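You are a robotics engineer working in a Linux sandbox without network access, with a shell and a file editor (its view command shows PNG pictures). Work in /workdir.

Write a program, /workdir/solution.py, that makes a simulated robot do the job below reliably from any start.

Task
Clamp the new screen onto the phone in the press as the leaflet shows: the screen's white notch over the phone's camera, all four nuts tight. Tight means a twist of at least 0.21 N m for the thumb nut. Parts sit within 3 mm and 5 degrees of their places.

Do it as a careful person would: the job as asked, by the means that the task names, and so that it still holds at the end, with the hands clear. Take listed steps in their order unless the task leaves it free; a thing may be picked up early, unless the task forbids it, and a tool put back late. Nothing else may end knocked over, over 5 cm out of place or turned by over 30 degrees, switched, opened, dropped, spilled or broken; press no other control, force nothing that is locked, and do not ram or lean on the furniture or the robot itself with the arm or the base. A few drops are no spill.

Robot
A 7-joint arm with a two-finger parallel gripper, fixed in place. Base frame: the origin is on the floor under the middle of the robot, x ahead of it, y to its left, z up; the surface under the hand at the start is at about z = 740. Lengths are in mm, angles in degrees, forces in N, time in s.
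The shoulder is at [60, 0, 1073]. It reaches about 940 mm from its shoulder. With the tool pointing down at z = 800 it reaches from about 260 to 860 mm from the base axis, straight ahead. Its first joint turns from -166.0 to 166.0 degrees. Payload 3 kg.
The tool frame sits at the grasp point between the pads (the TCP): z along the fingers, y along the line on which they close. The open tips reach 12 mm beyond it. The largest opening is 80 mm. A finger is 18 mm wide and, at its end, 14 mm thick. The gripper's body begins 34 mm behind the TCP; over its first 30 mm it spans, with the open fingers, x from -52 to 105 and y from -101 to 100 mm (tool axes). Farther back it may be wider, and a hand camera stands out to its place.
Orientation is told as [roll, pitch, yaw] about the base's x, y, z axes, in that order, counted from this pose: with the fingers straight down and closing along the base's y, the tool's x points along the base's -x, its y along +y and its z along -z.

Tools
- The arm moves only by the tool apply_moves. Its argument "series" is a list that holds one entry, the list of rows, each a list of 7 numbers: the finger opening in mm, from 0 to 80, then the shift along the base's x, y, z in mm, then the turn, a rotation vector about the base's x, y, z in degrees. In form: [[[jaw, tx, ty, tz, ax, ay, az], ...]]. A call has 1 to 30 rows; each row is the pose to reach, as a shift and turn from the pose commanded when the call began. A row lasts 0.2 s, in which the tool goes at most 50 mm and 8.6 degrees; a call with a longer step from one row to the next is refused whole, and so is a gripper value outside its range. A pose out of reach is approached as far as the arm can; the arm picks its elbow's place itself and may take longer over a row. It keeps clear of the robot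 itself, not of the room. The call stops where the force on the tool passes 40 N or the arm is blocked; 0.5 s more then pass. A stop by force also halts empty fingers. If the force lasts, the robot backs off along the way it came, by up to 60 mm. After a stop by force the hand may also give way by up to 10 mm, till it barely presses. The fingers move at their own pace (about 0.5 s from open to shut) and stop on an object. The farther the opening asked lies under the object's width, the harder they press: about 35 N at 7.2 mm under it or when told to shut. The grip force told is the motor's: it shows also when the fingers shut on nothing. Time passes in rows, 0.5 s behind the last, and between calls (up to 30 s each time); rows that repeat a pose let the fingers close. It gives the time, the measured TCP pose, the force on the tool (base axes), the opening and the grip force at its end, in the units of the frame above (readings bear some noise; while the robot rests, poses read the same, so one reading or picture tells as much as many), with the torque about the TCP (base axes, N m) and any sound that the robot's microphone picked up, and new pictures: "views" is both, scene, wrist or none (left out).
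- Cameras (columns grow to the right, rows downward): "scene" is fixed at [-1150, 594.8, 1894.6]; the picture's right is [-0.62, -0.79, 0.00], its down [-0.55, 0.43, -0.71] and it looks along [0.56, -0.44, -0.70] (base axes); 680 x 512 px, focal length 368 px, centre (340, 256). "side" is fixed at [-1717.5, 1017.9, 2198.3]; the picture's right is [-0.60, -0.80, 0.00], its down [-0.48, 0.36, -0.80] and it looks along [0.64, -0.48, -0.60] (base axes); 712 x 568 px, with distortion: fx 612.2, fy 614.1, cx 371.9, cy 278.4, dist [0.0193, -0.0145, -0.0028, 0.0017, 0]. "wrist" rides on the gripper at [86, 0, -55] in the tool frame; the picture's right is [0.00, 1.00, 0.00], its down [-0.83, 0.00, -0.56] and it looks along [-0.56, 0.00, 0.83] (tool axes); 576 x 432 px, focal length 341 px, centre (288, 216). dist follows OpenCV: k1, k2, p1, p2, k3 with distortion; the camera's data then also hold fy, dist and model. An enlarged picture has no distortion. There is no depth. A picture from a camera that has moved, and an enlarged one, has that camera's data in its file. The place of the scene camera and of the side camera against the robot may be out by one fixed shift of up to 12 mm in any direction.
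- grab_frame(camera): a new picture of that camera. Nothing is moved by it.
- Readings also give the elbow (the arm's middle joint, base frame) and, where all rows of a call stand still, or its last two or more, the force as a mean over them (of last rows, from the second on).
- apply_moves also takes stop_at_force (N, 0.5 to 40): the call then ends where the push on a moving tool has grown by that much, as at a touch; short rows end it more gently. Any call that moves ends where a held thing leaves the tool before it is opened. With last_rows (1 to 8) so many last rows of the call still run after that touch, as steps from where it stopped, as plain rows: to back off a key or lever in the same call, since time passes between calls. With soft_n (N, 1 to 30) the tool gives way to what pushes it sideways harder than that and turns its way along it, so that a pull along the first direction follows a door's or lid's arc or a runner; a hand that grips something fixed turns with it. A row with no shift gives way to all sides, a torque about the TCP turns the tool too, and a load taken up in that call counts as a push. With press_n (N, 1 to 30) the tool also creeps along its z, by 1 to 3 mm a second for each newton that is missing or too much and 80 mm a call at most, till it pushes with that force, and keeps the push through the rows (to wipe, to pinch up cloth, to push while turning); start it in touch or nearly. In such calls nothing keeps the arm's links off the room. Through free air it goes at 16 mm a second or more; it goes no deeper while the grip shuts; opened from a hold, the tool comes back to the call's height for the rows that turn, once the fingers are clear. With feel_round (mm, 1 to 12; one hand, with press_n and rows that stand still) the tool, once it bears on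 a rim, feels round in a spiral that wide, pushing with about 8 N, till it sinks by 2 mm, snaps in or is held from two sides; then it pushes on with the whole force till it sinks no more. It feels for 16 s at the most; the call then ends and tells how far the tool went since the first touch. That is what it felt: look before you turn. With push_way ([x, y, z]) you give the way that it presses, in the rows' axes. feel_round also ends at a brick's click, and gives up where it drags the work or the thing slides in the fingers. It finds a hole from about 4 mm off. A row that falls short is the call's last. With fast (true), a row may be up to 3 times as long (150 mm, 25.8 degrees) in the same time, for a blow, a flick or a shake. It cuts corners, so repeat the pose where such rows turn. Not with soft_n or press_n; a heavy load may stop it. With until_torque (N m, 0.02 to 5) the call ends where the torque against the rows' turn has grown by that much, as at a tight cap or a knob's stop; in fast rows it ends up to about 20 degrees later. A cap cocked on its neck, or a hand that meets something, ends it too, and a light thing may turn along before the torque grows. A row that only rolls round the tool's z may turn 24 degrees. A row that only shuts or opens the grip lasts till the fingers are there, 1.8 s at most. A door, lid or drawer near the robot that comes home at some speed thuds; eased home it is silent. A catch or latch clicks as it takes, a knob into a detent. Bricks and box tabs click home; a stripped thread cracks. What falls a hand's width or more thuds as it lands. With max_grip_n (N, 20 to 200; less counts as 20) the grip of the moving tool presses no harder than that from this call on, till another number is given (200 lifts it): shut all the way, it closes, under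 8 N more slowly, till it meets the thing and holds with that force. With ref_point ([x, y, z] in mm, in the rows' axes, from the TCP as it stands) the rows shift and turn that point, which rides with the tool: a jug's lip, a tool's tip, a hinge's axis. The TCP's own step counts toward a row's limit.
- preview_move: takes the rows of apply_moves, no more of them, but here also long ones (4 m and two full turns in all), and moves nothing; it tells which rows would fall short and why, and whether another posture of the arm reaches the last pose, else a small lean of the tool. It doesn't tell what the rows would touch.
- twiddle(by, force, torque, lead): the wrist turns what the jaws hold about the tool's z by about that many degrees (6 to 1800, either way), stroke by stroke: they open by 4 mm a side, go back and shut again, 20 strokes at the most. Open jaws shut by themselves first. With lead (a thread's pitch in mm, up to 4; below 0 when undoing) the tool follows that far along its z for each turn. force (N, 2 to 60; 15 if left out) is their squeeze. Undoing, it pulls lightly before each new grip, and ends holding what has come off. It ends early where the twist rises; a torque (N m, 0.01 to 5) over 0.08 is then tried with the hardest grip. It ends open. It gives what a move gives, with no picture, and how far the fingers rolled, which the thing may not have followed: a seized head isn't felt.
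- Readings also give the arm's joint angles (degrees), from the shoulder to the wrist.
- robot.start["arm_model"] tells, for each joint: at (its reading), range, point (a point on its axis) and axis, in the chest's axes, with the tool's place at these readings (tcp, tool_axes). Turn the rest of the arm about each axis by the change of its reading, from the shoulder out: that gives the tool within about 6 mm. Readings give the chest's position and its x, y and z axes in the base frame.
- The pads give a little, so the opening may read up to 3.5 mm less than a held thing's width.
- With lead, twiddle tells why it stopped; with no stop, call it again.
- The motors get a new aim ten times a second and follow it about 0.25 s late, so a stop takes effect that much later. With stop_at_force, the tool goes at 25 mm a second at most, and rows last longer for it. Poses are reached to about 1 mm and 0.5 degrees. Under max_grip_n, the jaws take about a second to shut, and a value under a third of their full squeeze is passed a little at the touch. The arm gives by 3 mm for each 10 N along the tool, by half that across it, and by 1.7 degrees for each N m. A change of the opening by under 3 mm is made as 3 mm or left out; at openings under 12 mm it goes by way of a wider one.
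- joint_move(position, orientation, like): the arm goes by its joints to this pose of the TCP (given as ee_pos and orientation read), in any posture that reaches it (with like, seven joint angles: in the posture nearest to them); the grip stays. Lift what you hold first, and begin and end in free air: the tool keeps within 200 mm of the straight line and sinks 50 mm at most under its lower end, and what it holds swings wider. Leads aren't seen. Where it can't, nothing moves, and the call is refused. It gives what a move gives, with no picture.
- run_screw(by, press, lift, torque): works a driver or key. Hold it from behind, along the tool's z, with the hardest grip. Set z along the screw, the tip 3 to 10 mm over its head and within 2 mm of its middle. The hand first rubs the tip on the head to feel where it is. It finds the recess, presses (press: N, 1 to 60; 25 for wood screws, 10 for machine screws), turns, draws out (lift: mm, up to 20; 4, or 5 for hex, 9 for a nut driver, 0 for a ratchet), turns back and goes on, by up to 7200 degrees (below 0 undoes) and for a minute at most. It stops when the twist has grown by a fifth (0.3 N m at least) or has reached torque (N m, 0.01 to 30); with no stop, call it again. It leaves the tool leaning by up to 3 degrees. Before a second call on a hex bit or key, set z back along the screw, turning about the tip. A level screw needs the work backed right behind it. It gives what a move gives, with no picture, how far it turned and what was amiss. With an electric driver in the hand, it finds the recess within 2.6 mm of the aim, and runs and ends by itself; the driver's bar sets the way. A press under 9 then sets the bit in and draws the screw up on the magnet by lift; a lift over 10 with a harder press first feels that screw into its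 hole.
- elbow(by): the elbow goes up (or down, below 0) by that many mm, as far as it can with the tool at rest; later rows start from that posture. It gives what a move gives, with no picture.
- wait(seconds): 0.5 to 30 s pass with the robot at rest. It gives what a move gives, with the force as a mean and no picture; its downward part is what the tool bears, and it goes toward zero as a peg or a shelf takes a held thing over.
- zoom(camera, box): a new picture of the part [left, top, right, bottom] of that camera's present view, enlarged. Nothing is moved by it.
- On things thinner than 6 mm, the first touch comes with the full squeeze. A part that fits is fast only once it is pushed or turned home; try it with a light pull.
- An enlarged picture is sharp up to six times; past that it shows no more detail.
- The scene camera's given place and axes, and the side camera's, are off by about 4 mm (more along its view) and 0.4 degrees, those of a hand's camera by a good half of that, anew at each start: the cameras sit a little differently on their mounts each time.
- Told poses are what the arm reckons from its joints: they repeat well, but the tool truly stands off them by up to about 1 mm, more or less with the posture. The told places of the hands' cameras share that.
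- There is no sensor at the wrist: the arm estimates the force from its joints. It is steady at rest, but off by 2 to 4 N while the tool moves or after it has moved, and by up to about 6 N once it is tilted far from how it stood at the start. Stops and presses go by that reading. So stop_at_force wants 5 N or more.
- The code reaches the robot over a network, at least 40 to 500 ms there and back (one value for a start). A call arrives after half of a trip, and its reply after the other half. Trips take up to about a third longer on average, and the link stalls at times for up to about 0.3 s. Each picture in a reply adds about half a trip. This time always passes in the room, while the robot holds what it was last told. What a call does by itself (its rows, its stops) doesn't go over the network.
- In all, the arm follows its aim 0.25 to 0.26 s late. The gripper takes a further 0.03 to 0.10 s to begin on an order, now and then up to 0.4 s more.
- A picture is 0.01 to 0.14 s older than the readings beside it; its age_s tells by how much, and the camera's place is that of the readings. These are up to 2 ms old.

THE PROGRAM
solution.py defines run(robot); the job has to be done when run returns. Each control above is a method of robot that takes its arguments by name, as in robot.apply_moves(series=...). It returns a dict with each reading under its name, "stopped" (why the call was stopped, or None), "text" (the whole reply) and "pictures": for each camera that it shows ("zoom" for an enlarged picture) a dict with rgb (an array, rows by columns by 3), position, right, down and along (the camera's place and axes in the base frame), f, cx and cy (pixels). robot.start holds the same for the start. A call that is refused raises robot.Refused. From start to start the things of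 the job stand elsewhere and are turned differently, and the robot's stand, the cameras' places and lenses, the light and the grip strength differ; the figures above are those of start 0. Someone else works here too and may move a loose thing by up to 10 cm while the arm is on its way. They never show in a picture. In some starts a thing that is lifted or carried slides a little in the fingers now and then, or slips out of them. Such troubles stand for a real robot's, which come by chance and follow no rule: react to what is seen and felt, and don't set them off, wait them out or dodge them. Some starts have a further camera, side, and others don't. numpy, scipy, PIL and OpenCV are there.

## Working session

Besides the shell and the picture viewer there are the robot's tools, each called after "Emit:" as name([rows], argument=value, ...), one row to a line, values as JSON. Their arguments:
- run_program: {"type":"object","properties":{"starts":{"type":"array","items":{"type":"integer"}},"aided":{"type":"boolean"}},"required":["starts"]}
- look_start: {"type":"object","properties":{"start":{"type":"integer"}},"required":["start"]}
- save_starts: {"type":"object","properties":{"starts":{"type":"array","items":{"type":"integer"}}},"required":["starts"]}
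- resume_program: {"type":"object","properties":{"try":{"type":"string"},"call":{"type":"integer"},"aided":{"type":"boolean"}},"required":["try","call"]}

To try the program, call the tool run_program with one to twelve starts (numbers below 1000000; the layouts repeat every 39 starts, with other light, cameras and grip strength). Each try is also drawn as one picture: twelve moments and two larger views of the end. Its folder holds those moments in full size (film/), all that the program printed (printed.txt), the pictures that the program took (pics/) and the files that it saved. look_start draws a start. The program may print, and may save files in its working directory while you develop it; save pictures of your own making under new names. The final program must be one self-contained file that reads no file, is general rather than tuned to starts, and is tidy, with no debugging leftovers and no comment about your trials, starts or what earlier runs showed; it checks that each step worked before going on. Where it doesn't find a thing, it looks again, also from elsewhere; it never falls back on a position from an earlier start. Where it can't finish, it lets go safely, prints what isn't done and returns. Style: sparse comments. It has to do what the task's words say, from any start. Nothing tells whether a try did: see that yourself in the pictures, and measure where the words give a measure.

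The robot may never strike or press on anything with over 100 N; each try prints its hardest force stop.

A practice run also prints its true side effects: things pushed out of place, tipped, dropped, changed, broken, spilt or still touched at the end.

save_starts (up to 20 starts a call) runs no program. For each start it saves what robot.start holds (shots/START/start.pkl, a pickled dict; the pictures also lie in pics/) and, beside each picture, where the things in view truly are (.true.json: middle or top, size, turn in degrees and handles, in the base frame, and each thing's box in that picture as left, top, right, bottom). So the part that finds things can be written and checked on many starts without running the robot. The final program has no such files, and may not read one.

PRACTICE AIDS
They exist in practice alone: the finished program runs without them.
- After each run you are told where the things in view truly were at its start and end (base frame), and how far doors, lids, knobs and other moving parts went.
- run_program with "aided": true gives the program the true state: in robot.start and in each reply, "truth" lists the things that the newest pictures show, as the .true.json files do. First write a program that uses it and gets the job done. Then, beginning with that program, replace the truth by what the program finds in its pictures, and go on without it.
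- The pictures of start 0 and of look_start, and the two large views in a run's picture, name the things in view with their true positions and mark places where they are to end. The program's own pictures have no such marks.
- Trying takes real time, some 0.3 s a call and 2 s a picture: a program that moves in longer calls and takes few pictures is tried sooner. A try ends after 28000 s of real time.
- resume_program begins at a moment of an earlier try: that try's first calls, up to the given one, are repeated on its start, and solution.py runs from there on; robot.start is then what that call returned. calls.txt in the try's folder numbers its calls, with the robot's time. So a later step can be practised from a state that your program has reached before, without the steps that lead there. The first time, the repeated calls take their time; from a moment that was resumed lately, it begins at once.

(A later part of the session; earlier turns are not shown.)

```bash
cd /workdir && sed -n 1,420p solution.py
```

```text
"""Builds the screen press as its leaflet shows: guides, phone, screen, pad, bridges, nuts.

Parts are found by fitting edge models to pictures from the wrist camera. Lengths are in mm,
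angles in degrees, and poses are 4 x 4 matrices in the base frame.
"""
from collections import namedtuple
from functools import cached_property
from itertools import product

import cv2
import numpy as np
from scipy import fft, ndimage
from scipy.spatial import ConvexHull
from scipy.spatial.transform import Rotation

BENCH_Z = 740.0
SHOULDER = np.array([60.0, 0.0, 1073.0])
DOWN = np.diag([-1.0, 1.0, -1.0])
QUADRANTS = ((1, 1), (-1, -1), (-1, 1), (1, -1))


class Stuck(Exception):
    """The job cannot go on."""


class Mishap(Exception):
    """A step did not work and is to be tried again."""


# Poses

def turn(x=0.0, y=0.0, z=0.0):
    return Rotation.from_rotvec([x, y, z], degrees=True).as_matrix()


def pose(at=(0, 0, 0), axes=None, yaw=0.0):
    result = np.eye(4)
    result[:3, :3] = turn(z=yaw) @ (np.eye(3) if axes is None else axes)
    result[:3, 3] = at
    return result


def inverse(frame):
    return pose(-frame[:3, 3] @ frame[:3, :3], frame[:3, :3].T)


def apply(frame, points):
    return np.asarray(points, float) @ frame[:3, :3].T + frame[:3, 3]


def shifted(frame, shift):
    return pose(frame[:3, 3] + shift, frame[:3, :3])


def raised(frame, height):
    return shifted(frame, (0, 0, height))


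def nudged(frame, change, axes, pivot):
    """Shifts a pose and turns it about a pivot; the change is told along the given axes."""
    spin = turn(*(axes @ change[3:]))
    return pose(spin @ (frame[:3, 3] - pivot) + pivot + axes @ change[:3], spin @ frame[:3, :3])


def rotvec(axes):
    return Rotation.from_matrix(axes).as_rotvec(degrees=True)


def change_to(end, start):
    """The shift and the rotation vector that lead from one pose to another."""
    return np.r_[end[:3, 3] - start[:3, 3], rotvec(end[:3, :3] @ start[:3, :3].T)]


def apart(a, b):
    """Distance and angle between two poses."""
    return np.linalg.norm(change_to(a, b).reshape(2, 3), axis=1)


def bearing(vector):
    return np.degrees(np.arctan2(vector[1], vector[0]))


def tilt(frame):
    return np.degrees(np.arccos(np.clip(frame[2, 2], -1, 1)))


def wrap(angle, low=-180.0):
    return (angle - low) % 360 + low


# Models of the parts

def line(a, b, gap):
    """Samples of a straight edge, as rows of point and direction."""
    a, b = np.array(a, float), np.array(b, float)
    length = np.linalg.norm(b - a)
    count = max(1, round(length / gap) - 1)
    share = np.arange(1, count + 1)[:, None] / (count + 1)
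    return np.c_[a + share * (b - a), np.tile((b - a) / length, (count, 1))]


def chain(corners, z, gap):
    return np.vstack([line((*a, z), (*b, z), gap) for a, b in zip(corners, corners[1:])])


def oblong(x, y, z, half_x, half_y, gap, corner=0.0):
    sides = [line((x + corner - half_x, y + s * half_y, z), (x - corner + half_x, y + s * half_y, z), gap)
             for s in (1, -1)]
    ends = [line((x + s * half_x, y + corner - half_y, z), (x + s * half_x, y - corner + half_y, z), gap)
            for s in (1, -1)]
    return np.vstack(sides + ends)


def circle(x, y, z, radius, count):
    angle = np.arange(count) * 2 * np.pi / count
    cos, sin, zero = np.cos(angle), np.sin(angle), np.zeros(count)
    return np.c_[x + radius * cos, y + radius * sin, z + zero, -sin, cos, zero]


def uprights(corners, low, high, gap):
    return np.vstack([line((*corner, low), (*corner, high), gap) for corner in corners])


def moved_edges(frame, edges):
    return np.c_[apply(frame, edges[:, :3]), edges[:, 3:] @ frame[:3, :3].T]


def block(xs, ys, zs):
    return np.array(list(product(xs, ys, zs)), float)


def drum(x, y, radius, zs):
    return np.vstack([circle(x, y, z, radius, 24)[:, :3] for z in zs])


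def slab(half_x, half_y, height, corner):
    return np.vstack([drum(i * (half_x - corner), j * (half_y - corner), corner, (0, height))
                      for i, j in QUADRANTS])


def faces_of(solid):
    """Planes of a convex solid, as rows of outward normal and offset."""
    return np.unique(ConvexHull(solid).equations.round(4), axis=0)


def skin_of(solid, gap):
    """Points spread over the surface of a convex solid."""
    points = []
    for a, b, c in solid[ConvexHull(solid).simplices]:
        count = int(max(map(np.linalg.norm, (b - a, c - a, c - b))) / gap) + 1
        i, j = np.triu_indices(count + 1)
        points.append(a + (np.outer(i, b - a) + np.outer(count - j, c - a)) / count)
    points = np.vstack(points)
    return points[np.unique((points / gap).round(), axis=0, return_index=True)[1]]


class Shape:
    """A kind of thing, standing on z = 0: its convex solids and the edges that show in pictures."""

    def __init__(self, name, solids, edges, outline_z, period=360, colour=None, gap=2.0):
        self.name, self.solids, self.edges = name, solids, np.vstack(edges)
        self.outline_z, self.period, self.colour, self.gap = outline_z, period, colour, gap
        self.faces = [faces_of(solid) for solid in solids]
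        corners = np.vstack(solids)
        self.corners = block(*zip(corners.min(0), corners.max(0)))
        self.middle = self.corners.mean(0)
        self.height = corners[:, 2].max()
        self.radius = np.linalg.norm((corners - self.middle)[:, :2], axis=1).max()

    @cached_property
    def skin(self):
        return np.vstack([skin_of(solid, self.gap) for solid in self.solids])


def is_red(r, g, b):
    return (r > 1.5 * g) & (r > 1.5 * b)


def is_blue(r, g, b):
    return (b > 1.9 * r) & (b > 1.25 * g)


def is_yellow(r, g, b):
    return (r > 1.7 * b) & (g > 1.6 * b) & (r < 1.5 * g)


def guide_shape():
    arm = np.vstack([block((-13, 0), (0, 13), (0, 16.5)), block((-13, 0), (2.2, 13), (20,))])
    half = np.vstack([
        chain([(13, 13), (-13, 13), (-13, 2.2), (0, 2.2)], 20, 1.5),
        chain([(13, 13), (-13, 13), (-13, 0), (0, 0)], 0, 2.5),
        chain([(10.25, 10.25), (2.75, 10.25), (2.75, 2.75)], 20, 1.0),
        chain([(11.5, 11.5), (1.5, 11.5), (1.5, 1.5)], 0, 1.0),
        chain([(-13, 0), (0, 0)], 16.5, 2.5), line((-13, 0, 16.5), (-13, 2.2, 20), 1.0),
        uprights([(-13, 13)], 0, 20, 2.0), uprights([(-13, 0)], 0, 16.5, 2.0)])
    return Shape("corner guide", [block((0, 13), (0, 13), (0, 20)), arm, arm[:, [1, 0, 2]]],
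                 [half, half[:, [1, 0, 2, 4, 3, 5]], uprights([(13, 13)], 0, 20, 2.0)], 20, colour=is_red)


def bridge_shape():
    legs = [block((s * 34, s * 50), (-8, 8), (0, 22)) for s in (1, -1)]
    edges = [oblong(0, 0, 31.9, 51.8, 10.8, 3), oblong(0, 0, 22.1, 51.9, 10.9, 5),
             uprights(product((-51.9, 51.9), (-10.9, 10.9)), 22, 32, 3)]
    for s, leg in zip((1, -1), legs):
        edges += [circle(s * 42, 0, 32, 4.7, 20), oblong(s * 42, 0, 0, 8, 8, 4), uprights(leg[::2, :2], 0, 22, 4)]
    return Shape("clamp bridge", [block((-52, 52), (-11, 11), (22, 32))] + legs, edges, 32, 180, is_blue)


def pad_shape(width):
    return Shape("press pad", [slab(60, width / 2, 10, 7)],
                 [oblong(0, 0, z, 59.8, width / 2 - 0.2, 3, 7) for z in (0.5, 9.6)], 10, 180, is_yellow)


def base_shape():
    solids, edges = [block((-85, 85), (-55, 55), (0, PLATE))], [oblong(0, 0, 11.8, 84.6, 54.7, 4)]
    for i, j in QUADRANTS:
        x, y = PEG * (i, j)
        solids.append(np.vstack([block((x - 3.5, x + 3.5), (y - 3.5, y + 3.5), (PLATE, PEG_TOP - 2)),
                                 block((x - 2.1, x + 2.1), (y - 2.1, y + 2.1), (PEG_TOP,))]))
        edges.append(oblong(x, y, PEG_TOP, 2.13, 2.13, 1.0))
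        x, y = STUD * (i, j)
        solids.append(np.vstack([drum(x, y, 4, (PLATE, STUD_TOP - 1.5)), drum(x, y, 3, (STUD_TOP,))]))
        edges.append(circle(x, y, STUD_TOP, 2.96, 20))
    return Shape("press base", solids, edges, PLATE, 180)


def with_parts(shape, parts):
    """The shape with the parts as one; they are posed in its frame."""
    return Shape(shape.name, shape.solids + [apply(part.pose, solid) for part in parts for solid in part.shape.solids],
                 [shape.edges] + [moved_edges(part.pose, part.shape.edges[::2]) for part in parts], shape.outline_z)


def leaflet_shape():
    lean = pose((0, 0, -2), turn(x=61))
    edges = np.vstack([oblong(0, 150, 0, 210, 150, 12), oblong(0, 137, 0, 202, 129, 12)])
    return Shape("leaflet", [apply(lean, block((-210, 210), (0, 300), (-3, 0)))],
                 [moved_edges(lean, edges)], 0, gap=12.0)


PLATE, PEG_TOP, STUD_TOP, THREAD_PITCH = 12.0, 23.0, 54.0, 1.25
PEG, STUD = np.array([67.1, 35.1]), np.array([26.0, 42.0])
MAT_SIZE, MAT_HEIGHT, REST_HEIGHT = np.array([429.0, 174.5]), 6.0, 8.0

GUIDE, PAD, BRIDGE, BASE, LEAFLET = guide_shape(), pad_shape(56), bridge_shape(), base_shape(), leaflet_shape()
PHONE = Shape("phone", [slab(60, 28, 9, 7)], [
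    oblong(0, 0, 9, 58.05, 26.05, 4, 6), oblong(0, 0, 9, 55.5, 23.45, 4, 4),
    oblong(-11.5, 0, 9, 30.2, 19.85, 3, 2), oblong(45.9, 0, 9, 8.8, 11.45, 1.5, 4),
    circle(45.8, 0, 9, 5.75, 20)], 9)
SCREEN = Shape("screen", [slab(60, 28, 2, 7)], [
    oblong(0, 0, 1.3, 60, 28, 3, 7), circle(52.2, 0, 2, 2.7, 16), chain([(45.9, -7), (45.9, 7)], 2, 0.8),
    chain([(50, 11), (59, 11), (59, -11), (50, -11)], 2, 0.8)], 1.5)
NUT = Shape("thumb nut", [drum(0, 0, 14, (4, 15)), drum(0, 0, 9, (0, 4))],
            [circle(0, 0, z, radius, 40) for z, radius in ((15, 4.3), (15, 14), (4, 14), (0, 9), (0, 4.3))], 15, 0)
RESTS = Shape("screen rests", [block((-30, 30), (-16, 16), (-REST_HEIGHT, 0))], [np.empty((0, 6))], 0)
MAT = Shape("mat", [block(*zip(-MAT_SIZE, MAT_SIZE), (-MAT_HEIGHT, 0))], [oblong(0, 0, 0, *MAT_SIZE, 8, 8)],
            0, 180, gap=50.0)
SLABS = (PHONE, SCREEN, PAD)
# The other pose in which a part looks much the same.
REVERSED = {PHONE: pose(yaw=180), SCREEN: pose(yaw=180), NUT: pose((0, 0, NUT.height), turn(x=180)),
            GUIDE: pose((0, 0, GUIDE.height), turn(x=180), 90)}


class Thing:
    def __init__(self, shape, frame, match=1.0):
        self.shape, self.pose, self.match = shape, frame, match

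    @property
    def merit(self):
        """The match, less a little for lying tipped over, which is the less likely."""
        return self.match - 0.04 * (self.pose[2, 2] < 0.7)

    @property
    def middle(self):
        return apply(self.pose, self.shape.middle)

    @property
    def corners(self):
        return apply(self.pose, self.shape.corners)

    @property
    def skin(self):
        return apply(self.pose, self.shape.skin)

    @property
    def bottom(self):
        return apply(self.pose, np.vstack(self.shape.solids))[:, 2].min()

    def either_way(self):
        return [self] + [Thing(self.shape, self.pose @ way) for shape, way in REVERSED.items() if shape is self.shape]

    def resembles(self, other):
        """Tells whether the two lie much alike, leaving aside turns that change nothing."""
        axes = (self.pose[:3, :3] * other.pose[:3, :3]).sum(0)
        along = {0: 1, 180: abs(axes[0]), 360: axes[0]}[self.shape.period]
        return np.linalg.norm(self.middle - other.middle) < 4 and min(along, axes[2]) > 0.97

    def overlaps(self, other, margin):
        cores = np.vstack([0.75 * solid + 0.25 * solid.mean(0) for solid in self.shape.solids]
                          + [solid.mean(0) for solid in self.shape.solids if margin > 0])
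        points = apply(inverse(other.pose) @ self.pose, cores)
        return any(((points @ faces[:, :3].T + faces[:, 3]).max(1) < margin).any() for faces in other.shape.faces)

    def clashes(self, other):
        twin = self.shape is other.shape and np.linalg.norm(self.middle - other.middle) < 12
        return twin or self.overlaps(other, 1) or other.overlaps(self, 1)


def off_mat(mat, points, margin=0.0):
    return (np.abs(apply(inverse(mat.pose), points)[:, :2]) > MAT_SIZE + margin).any(1)


def hand_blocks(jaw):
    """Boxes round the fingers, the hand, its camera and the wrist, in the tool frame."""
    boxes = [((-22, 22), (-102, 102), (-70, -34)), ((-32, 32), (-102, 102), (-115, -70)),
             ((-53, -30), (-17, 17), (-83, -45)), ((75, 109), (-14, 14), (-83, -48)),
             ((-55, 55), (-90, 90), (-230, -115))]
    for side in (1, -1):
        for half, near, far, zs in ((9, 0, 14.5, (-6, 12)), (10.5, 5, 21, (-16, -6)), (10.5, 5, 26, (-34, -16))):
            boxes.append(((-half, half), sorted((side * (jaw / 2 + near), side * (jaw / 2 + far))), zs))
    return np.array(boxes, float)


# Pictures

FIXED = 1e-3  # as a spread: this coordinate is known


class View:
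    """A picture, with the hand as it stood then; mount is the correction to the camera's told pose."""

    def __init__(self, picture, tool, jaw, mount=np.eye(4)):
        axes = np.array([picture["right"], picture["down"], picture["along"]]).T
        self.told = pose(picture["position"], Rotation.from_matrix(axes).as_matrix())
        self.rgb, self.focus = picture["rgb"], picture["f"]
        self.centre = np.array([picture["cx"], picture["cy"]]) - 0.5
        self.size = np.array(self.rgb.shape[1::-1])
        self.tool, self.mount = tool, mount
        self.fingers = [block(*box) for box in hand_blocks(jaw)[5:]]
        self.finger_faces = [faces_of(finger) for finger in self.fingers]
        self.tones = {}

    @property
    def camera(self):
        return self.told @ self.mount

    def project(self, points):
        local = apply(inverse(self.camera), points)
        depth = np.maximum(local[..., 2], 1e-3)
        return local[..., :2] / depth[..., None] * self.focus + self.centre, depth

    def holds(self, pixels, margin):
        return ((pixels > margin) & (pixels < self.size - 1 - margin)).all(-1)

    def tone(self, blur):
        """The picture on a log scale, so that edges count alike in light and shade."""
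        level = max(0, round(2 * np.log2(blur / 0.7)))
        if level not in self.tones:
            tone = 150 * np.log(self.rgb.astype(np.float32) + 40)
            self.tones[level] = cv2.GaussianBlur(tone, (0, 0), 0.7 * 2 ** (level / 2))
        return self.tones[level]

    def clear_of(self, solids, margin):
        """A mask of the pixels that lie more than the margin away from the solids."""
        mask = np.ones(self.rgb.shape[:2], np.uint8)
        for solid in solids:
            pixels = self.project(solid)[0].clip(-9999, 9999)
            cv2.fillConvexPoly(mask, cv2.convexHull(pixels.astype(np.int32)), 0)
        return cv2.erode(mask, np.ones((2 * margin + 1,) * 2, np.uint8), borderValue=0)

    @cached_property
    def free_of_fingers(self):
        return self.clear_of([apply(self.tool, finger) for finger in self.fingers], 10)

    def shows(self, thing):
        pixels = self.project(thing.corners)[0]
        return self.holds(pixels, 0).all() and sample(self.free_of_fingers, pixels[None]).all()

    def sees(self, thing, others=()):
        """Tells which of a thing's edge samples are in the picture and hidden by nothing."""
        points, eye = apply(thing.pose, thing.shape.edges[:, :3]), self.camera[:3, 3]
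        seen = self.holds(self.project(points)[0], 4)
        covers = [(thing.pose, thing.shape.faces, -0.45), (self.tool, self.finger_faces, 1.5)]
        covers += [(other.pose, other.shape.faces, 0.5) for other in others if other is not thing]
        for frame, solids, margin in covers:
            back = inverse(frame)
            start, end = apply(back, points), apply(back, eye)
            for faces in solids:
                seen &= ~pierces(start, end, faces, margin)
        return seen


def pierces(start, end, faces, margin):
    """Tells which lines from the start points to the end point pass through a convex solid."""
    here = start @ faces[:, :3].T + faces[:, 3] - margin
    slope = (end - start) @ faces[:, :3].T + 1e-9
    share = -here / slope
    return np.where(slope < 0, share, 0).max(1).clip(0) < np.where(slope > 0, share, 1).min(1)


def sample(image, pixels):
    pixels = pixels.astype(np.float32)
    return cv2.remap(image, pixels[..., 0], pixels[..., 1], cv2.INTER_LINEAR, borderMode=cv2.BORDER_REPLICATE)


class Trace:
    """How strongly the picture changes across each visible edge sample, within reach of it."""

    def __init__(self, view, thing, others, reach):
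        edges = thing.shape.edges[view.sees(thing, others)]
        self.view, self.points = view, apply(thing.pose, edges[:, :3])
        if len(edges) == 0:
            return
        pixels, depth = view.project(self.points)
        along = view.project(self.points + 0.01 * edges[:, 3:] @ thing.pose[:3, :3].T)[0] - pixels
        along /= np.linalg.norm(along, axis=1)[:, None] + 1e-12
        across = along[:, ::-1] * (1, -1)
        self.pixel = np.median(depth) / view.focus
        stride = max(0.5, reach / self.pixel / 14)
        self.step, self.half = stride * self.pixel, 14
        scan = pixels[:, None] + across[:, None] * (np.arange(-15, 16) * stride)[:, None]
```

```bash
cd /workdir && sed -n 420,860p solution.py
```

```text
        scan = pixels[:, None] + across[:, None] * (np.arange(-15, 16) * stride)[:, None]
        side = along[:, None] * 2.5 * stride
        left, middle, right = (sample(view.tone(stride), scan + k * side) for k in (-1, 0, 1))
        mean = (left + middle + right) / 3
        change = np.linalg.norm(mean[:, 2:] - mean[:, :-2], axis=2)
        self.change = np.maximum(change - 0.3 * np.linalg.norm(right - left, axis=2)[:, 1:-1], 0)
        self.change *= view.holds(scan[:, 1:-1], 1)
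        self.strength = self.change ** 2 / (self.change ** 2 + (2.5 + 2 * np.percentile(change, 30)) ** 2)
        # How far a sample moves across its edge, as the picture shows it, when it is shifted by 1 mm.
        inward = -(across * (pixels - view.centre)).sum(1) / view.focus
        self.gain = np.c_[across, inward] @ view.camera[:3, :3].T * (np.median(depth) / depth)[:, None]

    def slopes(self, axes, pivot):
        return np.c_[self.gain @ axes, np.radians(np.cross(self.points - pivot, self.gain)) @ axes]

    def score(self, offsets, blur):
        ridge = ndimage.gaussian_filter1d(self.strength, blur, axis=1, mode="constant")
        ridge -= ndimage.gaussian_filter1d(self.strength, 2 * blur + 3, axis=1, mode="nearest") / 2
        index = np.rint(offsets / self.step + self.half).astype(int).clip(0, 2 * self.half)
        return ridge[np.arange(len(ridge)), index].sum(-1)

    def nearest(self, width):
        """The offset of the likeliest edge at each sample, and how far it can be trusted."""
        a, b, c = self.change[:, :-2], self.change[:, 1:-1], self.change[:, 2:]
        offsets = np.arange(1 - self.half, self.half) + (a - c) / np.minimum(2 * (a - 2 * b + c), -1e-6)
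        offsets *= self.step
        strength = self.strength[:, 1:-1] * ((b > a) & (b >= c))
        best = np.arange(len(b)), np.argmax(strength * b ** 0.3 / (1 + (offsets / width) ** 2), 1)
        return offsets[best], strength[best] * (strength[best] > 0.4)


def traces(views, thing, others, reach):
    found = (Trace(view, thing, others, reach) for view in views)
    return [trace for trace in found if len(trace.points) >= 10]


def fit(thing, views, spread, others=(), axes=np.eye(3)):
    """Moves a model onto the pictures' edges; spread tells how far it may be off along the axes."""
    spread, pivot = np.array(spread, float), thing.middle
    random = np.random.default_rng(0)
    change, scale = np.zeros(6), 1.0
    reach = 2.2 * np.hypot(spread[:3].max(), np.radians(spread[3:].max()) * thing.shape.radius)
    moved = Thing(thing.shape, thing.pose, 0.0)
    others = [other for other in others if other is not thing]
    while reach * scale > 1.5:
        found = traces(views, moved, others, reach * scale)
        if not found:
            return moved
        slopes = [trace.slopes(axes, moved.middle) for trace in found]
        count = sum(map(len, slopes))
        tries = random.normal(size=(1500, 6)) * spread * scale
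        for blur in (1.6, 1.1, 0.8, 0.6):
            score = sum(trace.score(tries @ slope.T, blur) for trace, slope in zip(found, slopes)) / count
            score -= 0.002 * (((change + tries) / spread) ** 2).sum(1)
            best = tries[np.argsort(-score)[:30]]
            tries = np.repeat(best, 20, 0) + random.normal(size=(600, 6)) * spread * scale * blur / 6
            tries[0] = best[0]
        change += best[0]
        moved.pose = nudged(thing.pose, change, axes, pivot)
        scale /= 2.5
    for width in (2.0, 1.2, 1.0, 1.0):
        found = traces(views, moved, others, 1.5)
        if not found:
            return moved
        normal, pull, hits = np.diag(spread ** -2.0), -change / spread ** 2, []
        for trace in found:
            near = max(0.2, 0.7 * trace.pixel)
            offsets, trust = trace.nearest(width * near)
            slope = trace.slopes(axes, moved.middle)
            weight = trust / (1 + (offsets / (width * near)) ** 2) ** 2 / near ** 2
            normal += slope.T * weight @ slope
            pull += slope.T * weight @ offsets
            hits.append((trust > 0) & (np.abs(offsets) < 2 * near))
        change += np.linalg.solve(normal, pull)
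        moved.pose = nudged(thing.pose, change, axes, pivot)
    hits = np.concatenate(hits)
    moved.match = hits.sum() / max(len(hits), min(0.25 * len(thing.shape.edges), 70))
    return moved


def recognise(guess, views, others, floor, even):
    """Fits a part near a guess; it may also lie the other way round or, on an uneven floor, lean."""
    shape, spread = guess.shape, [3, 3, 1.5, FIXED, FIXED, 4]
    flat = pose(guess.middle, yaw=bearing(guess.pose[:3, 0])) @ pose(-shape.middle)
    if even and flat[2, 3] < floor + 4:
        flat[2, 3], spread[2] = floor, 0.15
    level = best_of(fit(way, views, spread, others) for way in Thing(shape, flat).either_way())
    leaning = [fit(way, views, (2, 2, 2, 3, 3, 3), others) for way in guess.either_way() if tilt(guess.pose) > 2]
    for other_way in leaning[1:]:  # a toppled part looks much the same both ways, so a change needs clear evidence
        other_way.match -= 0.1 * (other_way.match < leaning[0].match + 0.1)
    if not even and 0.35 < level.match < 0.92 and all(thing.match < level.match + 0.06 for thing in leaning):
        lean = np.degrees(np.arctan(MAT_HEIGHT / shape.radius))
        frames = [nudged(level.pose, np.r_[0, 0, -1, turn(z=way) @ (lean, 0, 0)], np.eye(3), level.middle)
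                  for way in range(0, 360, 60)]
        leaning += [fit(Thing(shape, frame), views, (4, 4, 3, *[lean / 2.5] * 3), others) for frame in frames]
    best = best_of([level] + [thing for thing in leaning
                              if thing.match > max(level.match + 0.06, 0.65) and thing.bottom > floor - 6])
    sight = np.mean([view.camera[:3, 3] for view in views], 0) - best.middle
    return Thing(shape, shifted(best.pose, sight / sight[2] * max(0, floor - 0.5 - best.bottom)),
                 best.match * (best.match > 0.55 and genuine(best, views)))


def genuine(thing, views):
    """Tells whether a part has its kind's colour; the screen has to be told from the phone by its plain face."""
    if thing.shape is SCREEN:
        frames = [thing.pose @ pose((0, 0, SCREEN.height - PHONE.height), yaw=yaw) for yaw in (0, 180)]
        return all(fit(Thing(PHONE, frame), views, (2, 2, 2, 1, 1, 1)).match < 0.75 for frame in frames)
    if thing.shape.colour is None:
        return True
    points = apply(thing.pose, np.vstack([(solid + solid.mean(0)) / 2 for solid in thing.shape.solids]))
    return any(thing.shape.colour(*sample(view.rgb, view.project(points)[0][None])[0].T.astype(float)).mean() > 0.4
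               for view in views)


def best_of(things):
    return max(things, key=lambda thing: thing.merit, default=None)


def calibrate(base, views):
    """Corrects the camera's mount, which the views share, and the base's pose together."""
    spread = np.array([9, 9, 9, 0.02, 0.02, 9, 2, 2, 2, 0.25, 0.25, 0.25])
    start, pivot, change = base.pose, base.middle, np.zeros(12)
    sights = []
    for view in views:
        seen = fit(base, [view], (3, 3, 2, 0.3, 0.3, 1))
        if seen.match > 0.5:
            trace = Trace(view, seen, (), 1.5)
            offsets, trust = trace.nearest(0.3)
            sights.append((view, trace, apply(inverse(seen.pose), trace.points), view.camera,
                           offsets, trust / (1 + (offsets / 0.2) ** 2) ** 2))
    if len(sights) < 4:
        return False
    for _ in range(5):
        normal, pull = np.diag(spread ** -2.0), -change / spread ** 2
        for view, trace, points, camera, offsets, trust in sights:
            now = apply(camera @ inverse(view.camera) @ base.pose, points)
            miss = offsets + (trace.gain * (trace.points - now)).sum(1)
            slope = np.c_[trace.slopes(np.eye(3), base.middle), -trace.slopes(camera[:3, :3], camera[:3, 3])]
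            normal += slope.T * trust @ slope
            pull += slope.T * trust @ miss
        change += np.linalg.solve(normal, pull)
        base.pose = nudged(start, change[:6], np.eye(3), pivot)
        views[0].mount[:] = pose(change[6:9], turn(*change[9:]))
    return True


def plan_view(views, area, half, z, cell):
    """Edge directions (as doubled angles) and colours on a level patch round the area's pose."""
    xs, ys = (np.arange(-h, h, cell) for h in half)
    points = apply(area, np.stack(np.broadcast_arrays(xs, ys[:, None], 0.0), -1))
    points[..., 2] = z
    edges, colours, total = 0, 0, 1e-3
    for view in views:
        pixels, depth = view.project(points)
        usable = sample(view.free_of_fingers, pixels) * view.holds(pixels, 2) * (depth > 30)
        if not usable.any():
            continue
        usable = cv2.erode(usable.astype(np.uint8), np.ones((3, 3), np.uint8))
        weight = usable * (np.abs(view.camera[2, 3] - z) / np.linalg.norm(points - view.camera[:3, 3], axis=2)) ** 6
        tone = sample(view.tone(0.5 * cell * view.focus / np.median(depth[usable > 0]) + 0.1), pixels)
        slope = cv2.Sobel(tone, -1, 1, 0) + 1j * cv2.Sobel(tone, -1, 0, 1)
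        square = (slope ** 2).sum(2)
        edges = edges + weight * square / (np.abs(square) + 40.0 ** 2)
        colours = colours + weight[..., None] * sample(view.rgb, pixels)
        total = total + weight
    return points, edges / total + np.zeros(points.shape[:2]), colours / np.atleast_3d(total) + np.zeros(points.shape)


def candidates(shape, views, area, half, floor, count):
    """The likeliest poses of a thing that stands on the floor's height, by the outline of its top."""
    cell = float(np.clip(shape.radius / 30, 1.0, 5.0))
    points, edges, colours = plan_view(views, area, np.add(half, shape.radius), floor + shape.outline_z, cell)
    outline = shape.edges[np.abs(shape.edges[:, 2] - shape.outline_z) < 0.6]
    spectrum = fft.fft2(edges.astype(np.complex64))
    best, yaws = np.full(edges.shape, -1.0), np.zeros(edges.shape)
    for yaw in np.arange(0, shape.period or 1, np.degrees(1.5 * cell / shape.radius)):
        spin = np.exp(1j * np.radians(yaw))
        places = (outline[:, 0] + 1j * outline[:, 1]) * spin / cell
        stencil = np.zeros(edges.shape, np.complex64)
        np.add.at(stencil, (np.rint(places.imag).astype(int), np.rint(places.real).astype(int)),
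                  -((outline[:, 3] + 1j * outline[:, 4]) * spin) ** 2 / len(outline))
        score = fft.ifft2(spectrum * fft.fft2(stencil).conj()).real
        yaws[score > best] = yaw
        best = np.maximum(best, score)
    if shape.colour:
        coloured = shape.colour(*colours.transpose(2, 0, 1)).astype(np.float32)
        best *= cv2.blur(coloured, (int(20 / cell),) * 2) > 0.3
    border = int(shape.radius / cell)
    best[:border] = best[-border:] = best[:, :border] = best[:, -border:] = 0
    peaks = np.argwhere((best == ndimage.maximum_filter(best, int(min(shape.radius, 20) / cell) | 1)) & (best > 0.15))
    peaks = sorted(map(tuple, peaks), key=lambda peak: -best[peak])[:count]
    return [Thing(shape, pose((*points[peak][:2], floor), area[:3, :3], yaws[peak]), best[peak]) for peak in peaks]


class Clues:
    """The edges and the colour in a picture that no known thing accounts for."""

    def __init__(self, view, shape, others):
        self.view, tone = view, view.tone(1.0)
        slope = np.sqrt(((cv2.Sobel(tone, -1, 1, 0) + 1j * cv2.Sobel(tone, -1, 0, 1)) ** 2).sum(2))
        edges = cv2.Canny(slope.real.astype(np.int16), slope.imag.astype(np.int16), 30, 60, L2gradient=True)
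        edges *= view.free_of_fingers
        for other in others:
            for edge in moved_edges(other.pose, other.shape.edges[view.sees(other, others)]):
                ends = view.project(edge[:3] + np.outer((-2, 2), edge[3:]))[0].round().astype(int)
                cv2.line(edges, *ends.tolist(), 0, 3)
        way = np.angle(slope * 1j)
        self.distances = np.array([
            cv2.distanceTransform(((edges == 0) | (np.abs(np.sin(way - k * np.pi / 8)) > 0.33)).astype(np.uint8),
                                  cv2.DIST_L2, 3) for k in range(8)])
        self.colour = np.zeros(edges.shape, np.float32)
        if shape.colour:
            alike = [apply(other.pose, solid) for other in others if other.shape is shape for solid in shape.solids]
            coloured = shape.colour(*view.rgb.transpose(2, 0, 1).astype(float)) * view.clear_of(alike, 2)
            self.colour = cv2.GaussianBlur(coloured.astype(np.float32), (0, 0), 3)


def tumbled(shape, views, place, floor, others):
    """Rough poses of a part that may lie in any attitude near the place, by a random search."""
    random, clues = np.random.default_rng(0), [Clues(view, shape, others) for view in views]
    sparse = np.unique((shape.edges[:, :3] * 6 / shape.radius).round(), axis=0, return_index=True)[1]
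    edges = shape.edges[random.permutation(sparse)[:60]]
    ways = np.array([way / np.linalg.norm(way) for way in block(*[range(-2, 3)] * 3) if np.abs(way).max() == 2])
    shown = np.array([~np.any([pierces(edges[:, :3], 300 * way, faces, -0.45) for faces in shape.faces], 0)
                      for way in ways])
    points = (edges[:, :3] - shape.middle).T.astype(np.float32)
    directions = edges[:, 3:].T.astype(np.float32)

    def rate(middles, spins, slack):
        total = 0
        for clue in clues:
            view, back = clue.view, inverse(clue.view.camera)
            axes, at = (back[:3, :3] @ spins).astype(np.float32), apply(back, middles).astype(np.float32)
            (x, y, z), (dx, dy, dz) = ((axes @ points + at[..., None]).swapaxes(0, 1),
                                       (axes @ directions).swapaxes(0, 1))
            column, row = ((v / z * view.focus + centre).clip(0, size - 1).round().astype(int)
                           for v, centre, size in zip((x, y), view.centre.tolist(), view.size.tolist()))
            way = (np.arctan2(dy * z - y * dz, dx * z - x * dz) * (8 / np.pi)).round().astype(int) % 8
            seen = shown[(-(at[:, None] @ axes)[:, 0] @ ways.T).argmax(1)]
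            near = 1 / (1 + (clue.distances[way, row, column] * z / (view.focus * slack)) ** 2)
            total = total + (near * seen).sum(1) / (seen.sum(1) + 3) + clue.colour[row, column].mean(1)
        return total * (np.abs(spins[:, 2, 2]) > 0.35 if shape in SLABS else 1)

    def drawn(count):
        leans = random.normal(size=(count, 3)) * (1, 1, 0) * random.choice((3, 15, 40, 100), (count, 1))
        spins = (Rotation.from_rotvec(leans, degrees=True)
                 * Rotation.from_rotvec(np.outer(random.uniform(0, 7, count), (0, 0, 1)))).as_matrix()
        heights = random.uniform(-25, 50, count).clip(0) - (spins[:, 2] @ points).min(1)
        return np.c_[place[:2] + random.normal(size=(count, 2)) * 45, floor + heights], spins

    coarse, batches = 2 + shape.radius / 15, []
    for _ in range(60):
        middles, spins = drawn(5000)
        best = np.argsort(-rate(middles, spins, coarse))[:50]
        batches.append((middles[best], spins[best]))
    middles, spins = map(np.concatenate, zip(*batches))
    for slack, keep in zip(np.geomspace(coarse, 1.2, 4), (1500, 800, 500, 500)):
        score = rate(middles, spins, slack)
        for _ in range(40):
            steps = random.normal(size=(len(score), 6)) * slack * random.uniform(0.1, 1, (len(score), 1))
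            moved = middles + steps[:, :3]
            turned = Rotation.from_rotvec(steps[:, 3:] * 1.5 / shape.radius).as_matrix() @ spins
            trial = rate(moved, turned, slack)
            better = trial > score
            middles[better], spins[better], score[better] = moved[better], turned[better], trial[better]
        best = np.argsort(-score)[:keep]
        middles, spins = middles[best], spins[best]
    found = []
    for middle, spin in zip(middles, spins):
        if shape is PAD and spin[2, 2] < 0:
            spin = spin @ turn(x=180)
        thing = Thing(shape, pose(middle, spin) @ pose(-shape.middle))
        if len(found) < 15 and not any(thing.resembles(other) for other in found):
            found.append(thing)
    return found


# The arm

CAMERA_AT, CAMERA_LEAN = np.array([85.7, 0.0, -54.9]), 34.2


def hand(at, heading, pitch=0.0):
    """A tool pose with the camera looking along the heading; pitch turns its view downward."""
    return pose(at, turn(y=pitch) @ DOWN, heading)


def twist(tool):
    """The hand's heading, counted from the direction in which the arm reaches out."""
    return wrap(bearing(-tool[:3, 0]) - bearing(tool[:3, 3] - SHOULDER), -135)


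def wrist_distance(tool):
    back = SHOULDER - apply(tool, (0, 0, -207))
    axial = back @ tool[:3, 2]
    return np.hypot(axial, np.linalg.norm(back - axial * tool[:3, 2]) - 88)


def strain(tool):
    """A cost that grows toward the limits of the arm's reach and of its last joint."""
    distance, angle = wrist_distance(tool), twist(tool)
    if not (208 < distance < 715 and -112 < angle < 202):
        return np.inf
    return (max(distance - 690, 235 - distance, 0) / 8
            + max(-75 - angle, angle - 165, 0) / 8 + abs(angle - 20) / 150)


def between(start, end, pace):
    """Poses from start to end, each within one row's step of the last."""
    ends = []
    for tool in (start, end):
        heading = bearing(tool[:3, 3] - SHOULDER) + twist(tool)
        ends.append(np.r_[tool[:3, 3], heading, rotvec(turn(z=-heading) @ tool[:3, :3] @ DOWN)])
    way = ends[1] - ends[0]
    rows = max(np.linalg.norm(way[:3]) / pace, np.hypot(way[3], 1.3 * np.linalg.norm(way[4:])) / 7.5, 1e-6)
    steps = np.r_[0.5, np.ones(int(np.ceil(rows)) - 1), 0.5] if rows > 0.5 else np.ones(1)
    states = ends[0] + np.outer(np.cumsum(steps) / steps.sum(), way)
    return [pose(state[:3], turn(*state[4:]) @ DOWN, state[3]) for state in states]


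def route(stops, pace=40.0):
    return [tool for start, end in zip(stops, stops[1:]) for tool in between(start, end, pace)]


def tool_of(reply):
    return pose(reply["ee_pos"], Rotation.from_euler("xyz", reply["orientation"], degrees=True).as_matrix() @ DOWN)


class Arm:
    """Moves to absolute poses; aim is the pose commanded last, tool the one measured."""

    def __init__(self, robot):
        wrist = robot.start["pictures"]["wrist"]
        self.robot, self.mount, self.shifts, self.jaw = robot, np.eye(4), [], 80.0
        self.lens = np.array(wrist["rgb"].shape[1::-1]), wrist["f"]
        self.note(robot.start)

    def note(self, reply, aim=None):
        self.reply, self.tool, self.width = reply, tool_of(reply), reply["gripper_width"]
        if aim is None or max(apart(aim, self.tool)) > 2:
            aim = self.tool
        self.aim = nudged(aim, 0.15 * change_to(self.tool, aim), np.eye(3), aim[:3, 3])

    def rows(self, path):
        changes = np.array([change_to(tool, self.aim) for tool in path])
        for last, this in zip(changes[:, 3:], changes[1:, 3:]):
            if np.linalg.norm(this - last) > 180:  # the turn has passed a half circle
                this *= 1 - 360 / np.linalg.norm(this)
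        return [[[self.jaw, *change] for change in changes.tolist()]]

    def can_follow(self, path):
        samples = path[::-1][::len(path) // 30 + 1][::-1]
        return "would fall short: row" not in self.robot.preview_move(series=self.rows(samples))["text"]

    def follow(self, path, **options):
        """Runs through the poses; tells whether nothing stopped the hand."""
        for first in range(0, len(path), 21):
            part = path[first:first + 21]
            reply = self.robot.apply_moves(series=self.rows(part), **options)
            if reply["stopped"]:
                self.note(reply, raised(part[-1], reply["ee_pos"][2] - part[-1][2, 3]))
                return False
            self.note(reply, part[-1])
            if max(apart(self.tool, part[-1])) > 12:
                return False
        return True

    def move(self, *tools, pace=40.0, **options):
        return self.follow(route([self.aim, *tools], pace), **options)

    def creep(self, tool):
        """Moves slowly and stops at a touch."""
        return self.move(tool, pace=2.5, stop_at_force=9)

    def rise(self, z):
        self.move(raised(self.aim, max(z - self.aim[2, 3], 0)), pace=20.0)

    @property
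    def wound_up(self):
        return abs(self.reply["joint angles"][2]) > 50

    def unwind(self, z):
        """Rises to the height and brings the elbow back over the arm."""
        self.rise(z)
        out, angle = bearing(self.tool[:3, 3] - SHOULDER), np.clip(twist(self.tool), -60, 150)
        try:
            self.note(self.robot.joint_move(position=self.reply["ee_pos"], orientation=[0, 0, float(wrap(out + angle))],
                                            like=[float(out), 0, 0, 120, 0, 60, float(-angle)]))
        except self.robot.Refused:
            print("The arm could not change its posture.")

    def grip(self, jaw):
        self.jaw = float(np.clip(jaw, 0, 80))
        self.follow([self.aim] * 2)

    def press(self, force, **options):
        """Bears down where the hand stands."""
        rows = self.rows([self.aim] * 6)
        self.note(self.robot.apply_moves(series=rows, press_n=force, push_way=[0, 0, -1], **options))

    def twiddle(self, angle, squeeze, torque):
        """Turns a nut and rises from it; tells whether the twist rose to the torque."""
        self.note(self.robot.twiddle(by=angle, force=squeeze, torque=torque, lead=THREAD_PITCH))
        self.jaw, risen = self.width, "twist" in (self.reply["stopped"] or "")
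        # The last joint may have ended at a limit, where the hand's heading alone would mislead.
        unwind = np.clip((self.reply["joint angles"][6] + 45) / 15, -7.5, 7.5)
        self.follow([pose(self.aim[:3, 3] + (0, 0, min(5 * k, 30)), self.aim[:3, :3], unwind * max(k - 3, 0))
                     for k in range(1, 12)])
        return risen

    def picture(self, points=None):
        """A wrist picture, enlarged so that it just holds the points."""
        size, focus = self.lens
        low, high = np.zeros(2), size
        if points is not None:
            camera = self.tool @ pose(CAMERA_AT, turn(y=-CAMERA_LEAN) @ turn(z=90)) @ self.mount
            local = apply(inverse(camera), points)
            pixels = local[:, :2] / local[:, 2:].clip(20) * focus + size / 2
            low, high = (pixels.min(0) - 8).clip(0, size), (pixels.max(0) + 8).clip(0, size)
        half = size * max(((high - low) / size).max(), 1 / 6) / 2
        centre = ((low + high) / 2).clip(half, size - half)
        reply = self.robot.zoom(camera="wrist", box=[float(v) for v in (*(centre - half), *(centre + half))])
        picture = reply["pictures"]["zoom"]
        # The camera's told place may stand off the tool's by a small, steady shift along the floor.
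        self.shifts.append(picture["position"] - apply(self.tool, CAMERA_AT))
        position = picture["position"] - np.median(self.shifts, 0).clip(-1.5, 1.5) * (1, 1, 0)
        return View({**picture, "position": position}, self.tool, self.width, self.mount)


def viewpoint(target, distance, heading, lean, offset):
    """The tool pose for seeing the target along a line that leans so, at an offset from the tool's axis."""
    tool = hand((0, 0, 0), heading, offset - lean)
    sight = turn(z=heading) @ turn(y=-lean) @ (0, 0, -1)
    return shifted(tool, target - distance * sight - apply(tool, CAMERA_AT))


# Planning

Grasp = namedtuple("Grasp", "tool width cost")
Plan = namedtuple("Plan", "cost grasp opening")
Stance = namedtuple("Stance", "cost release rest regrasps")
```

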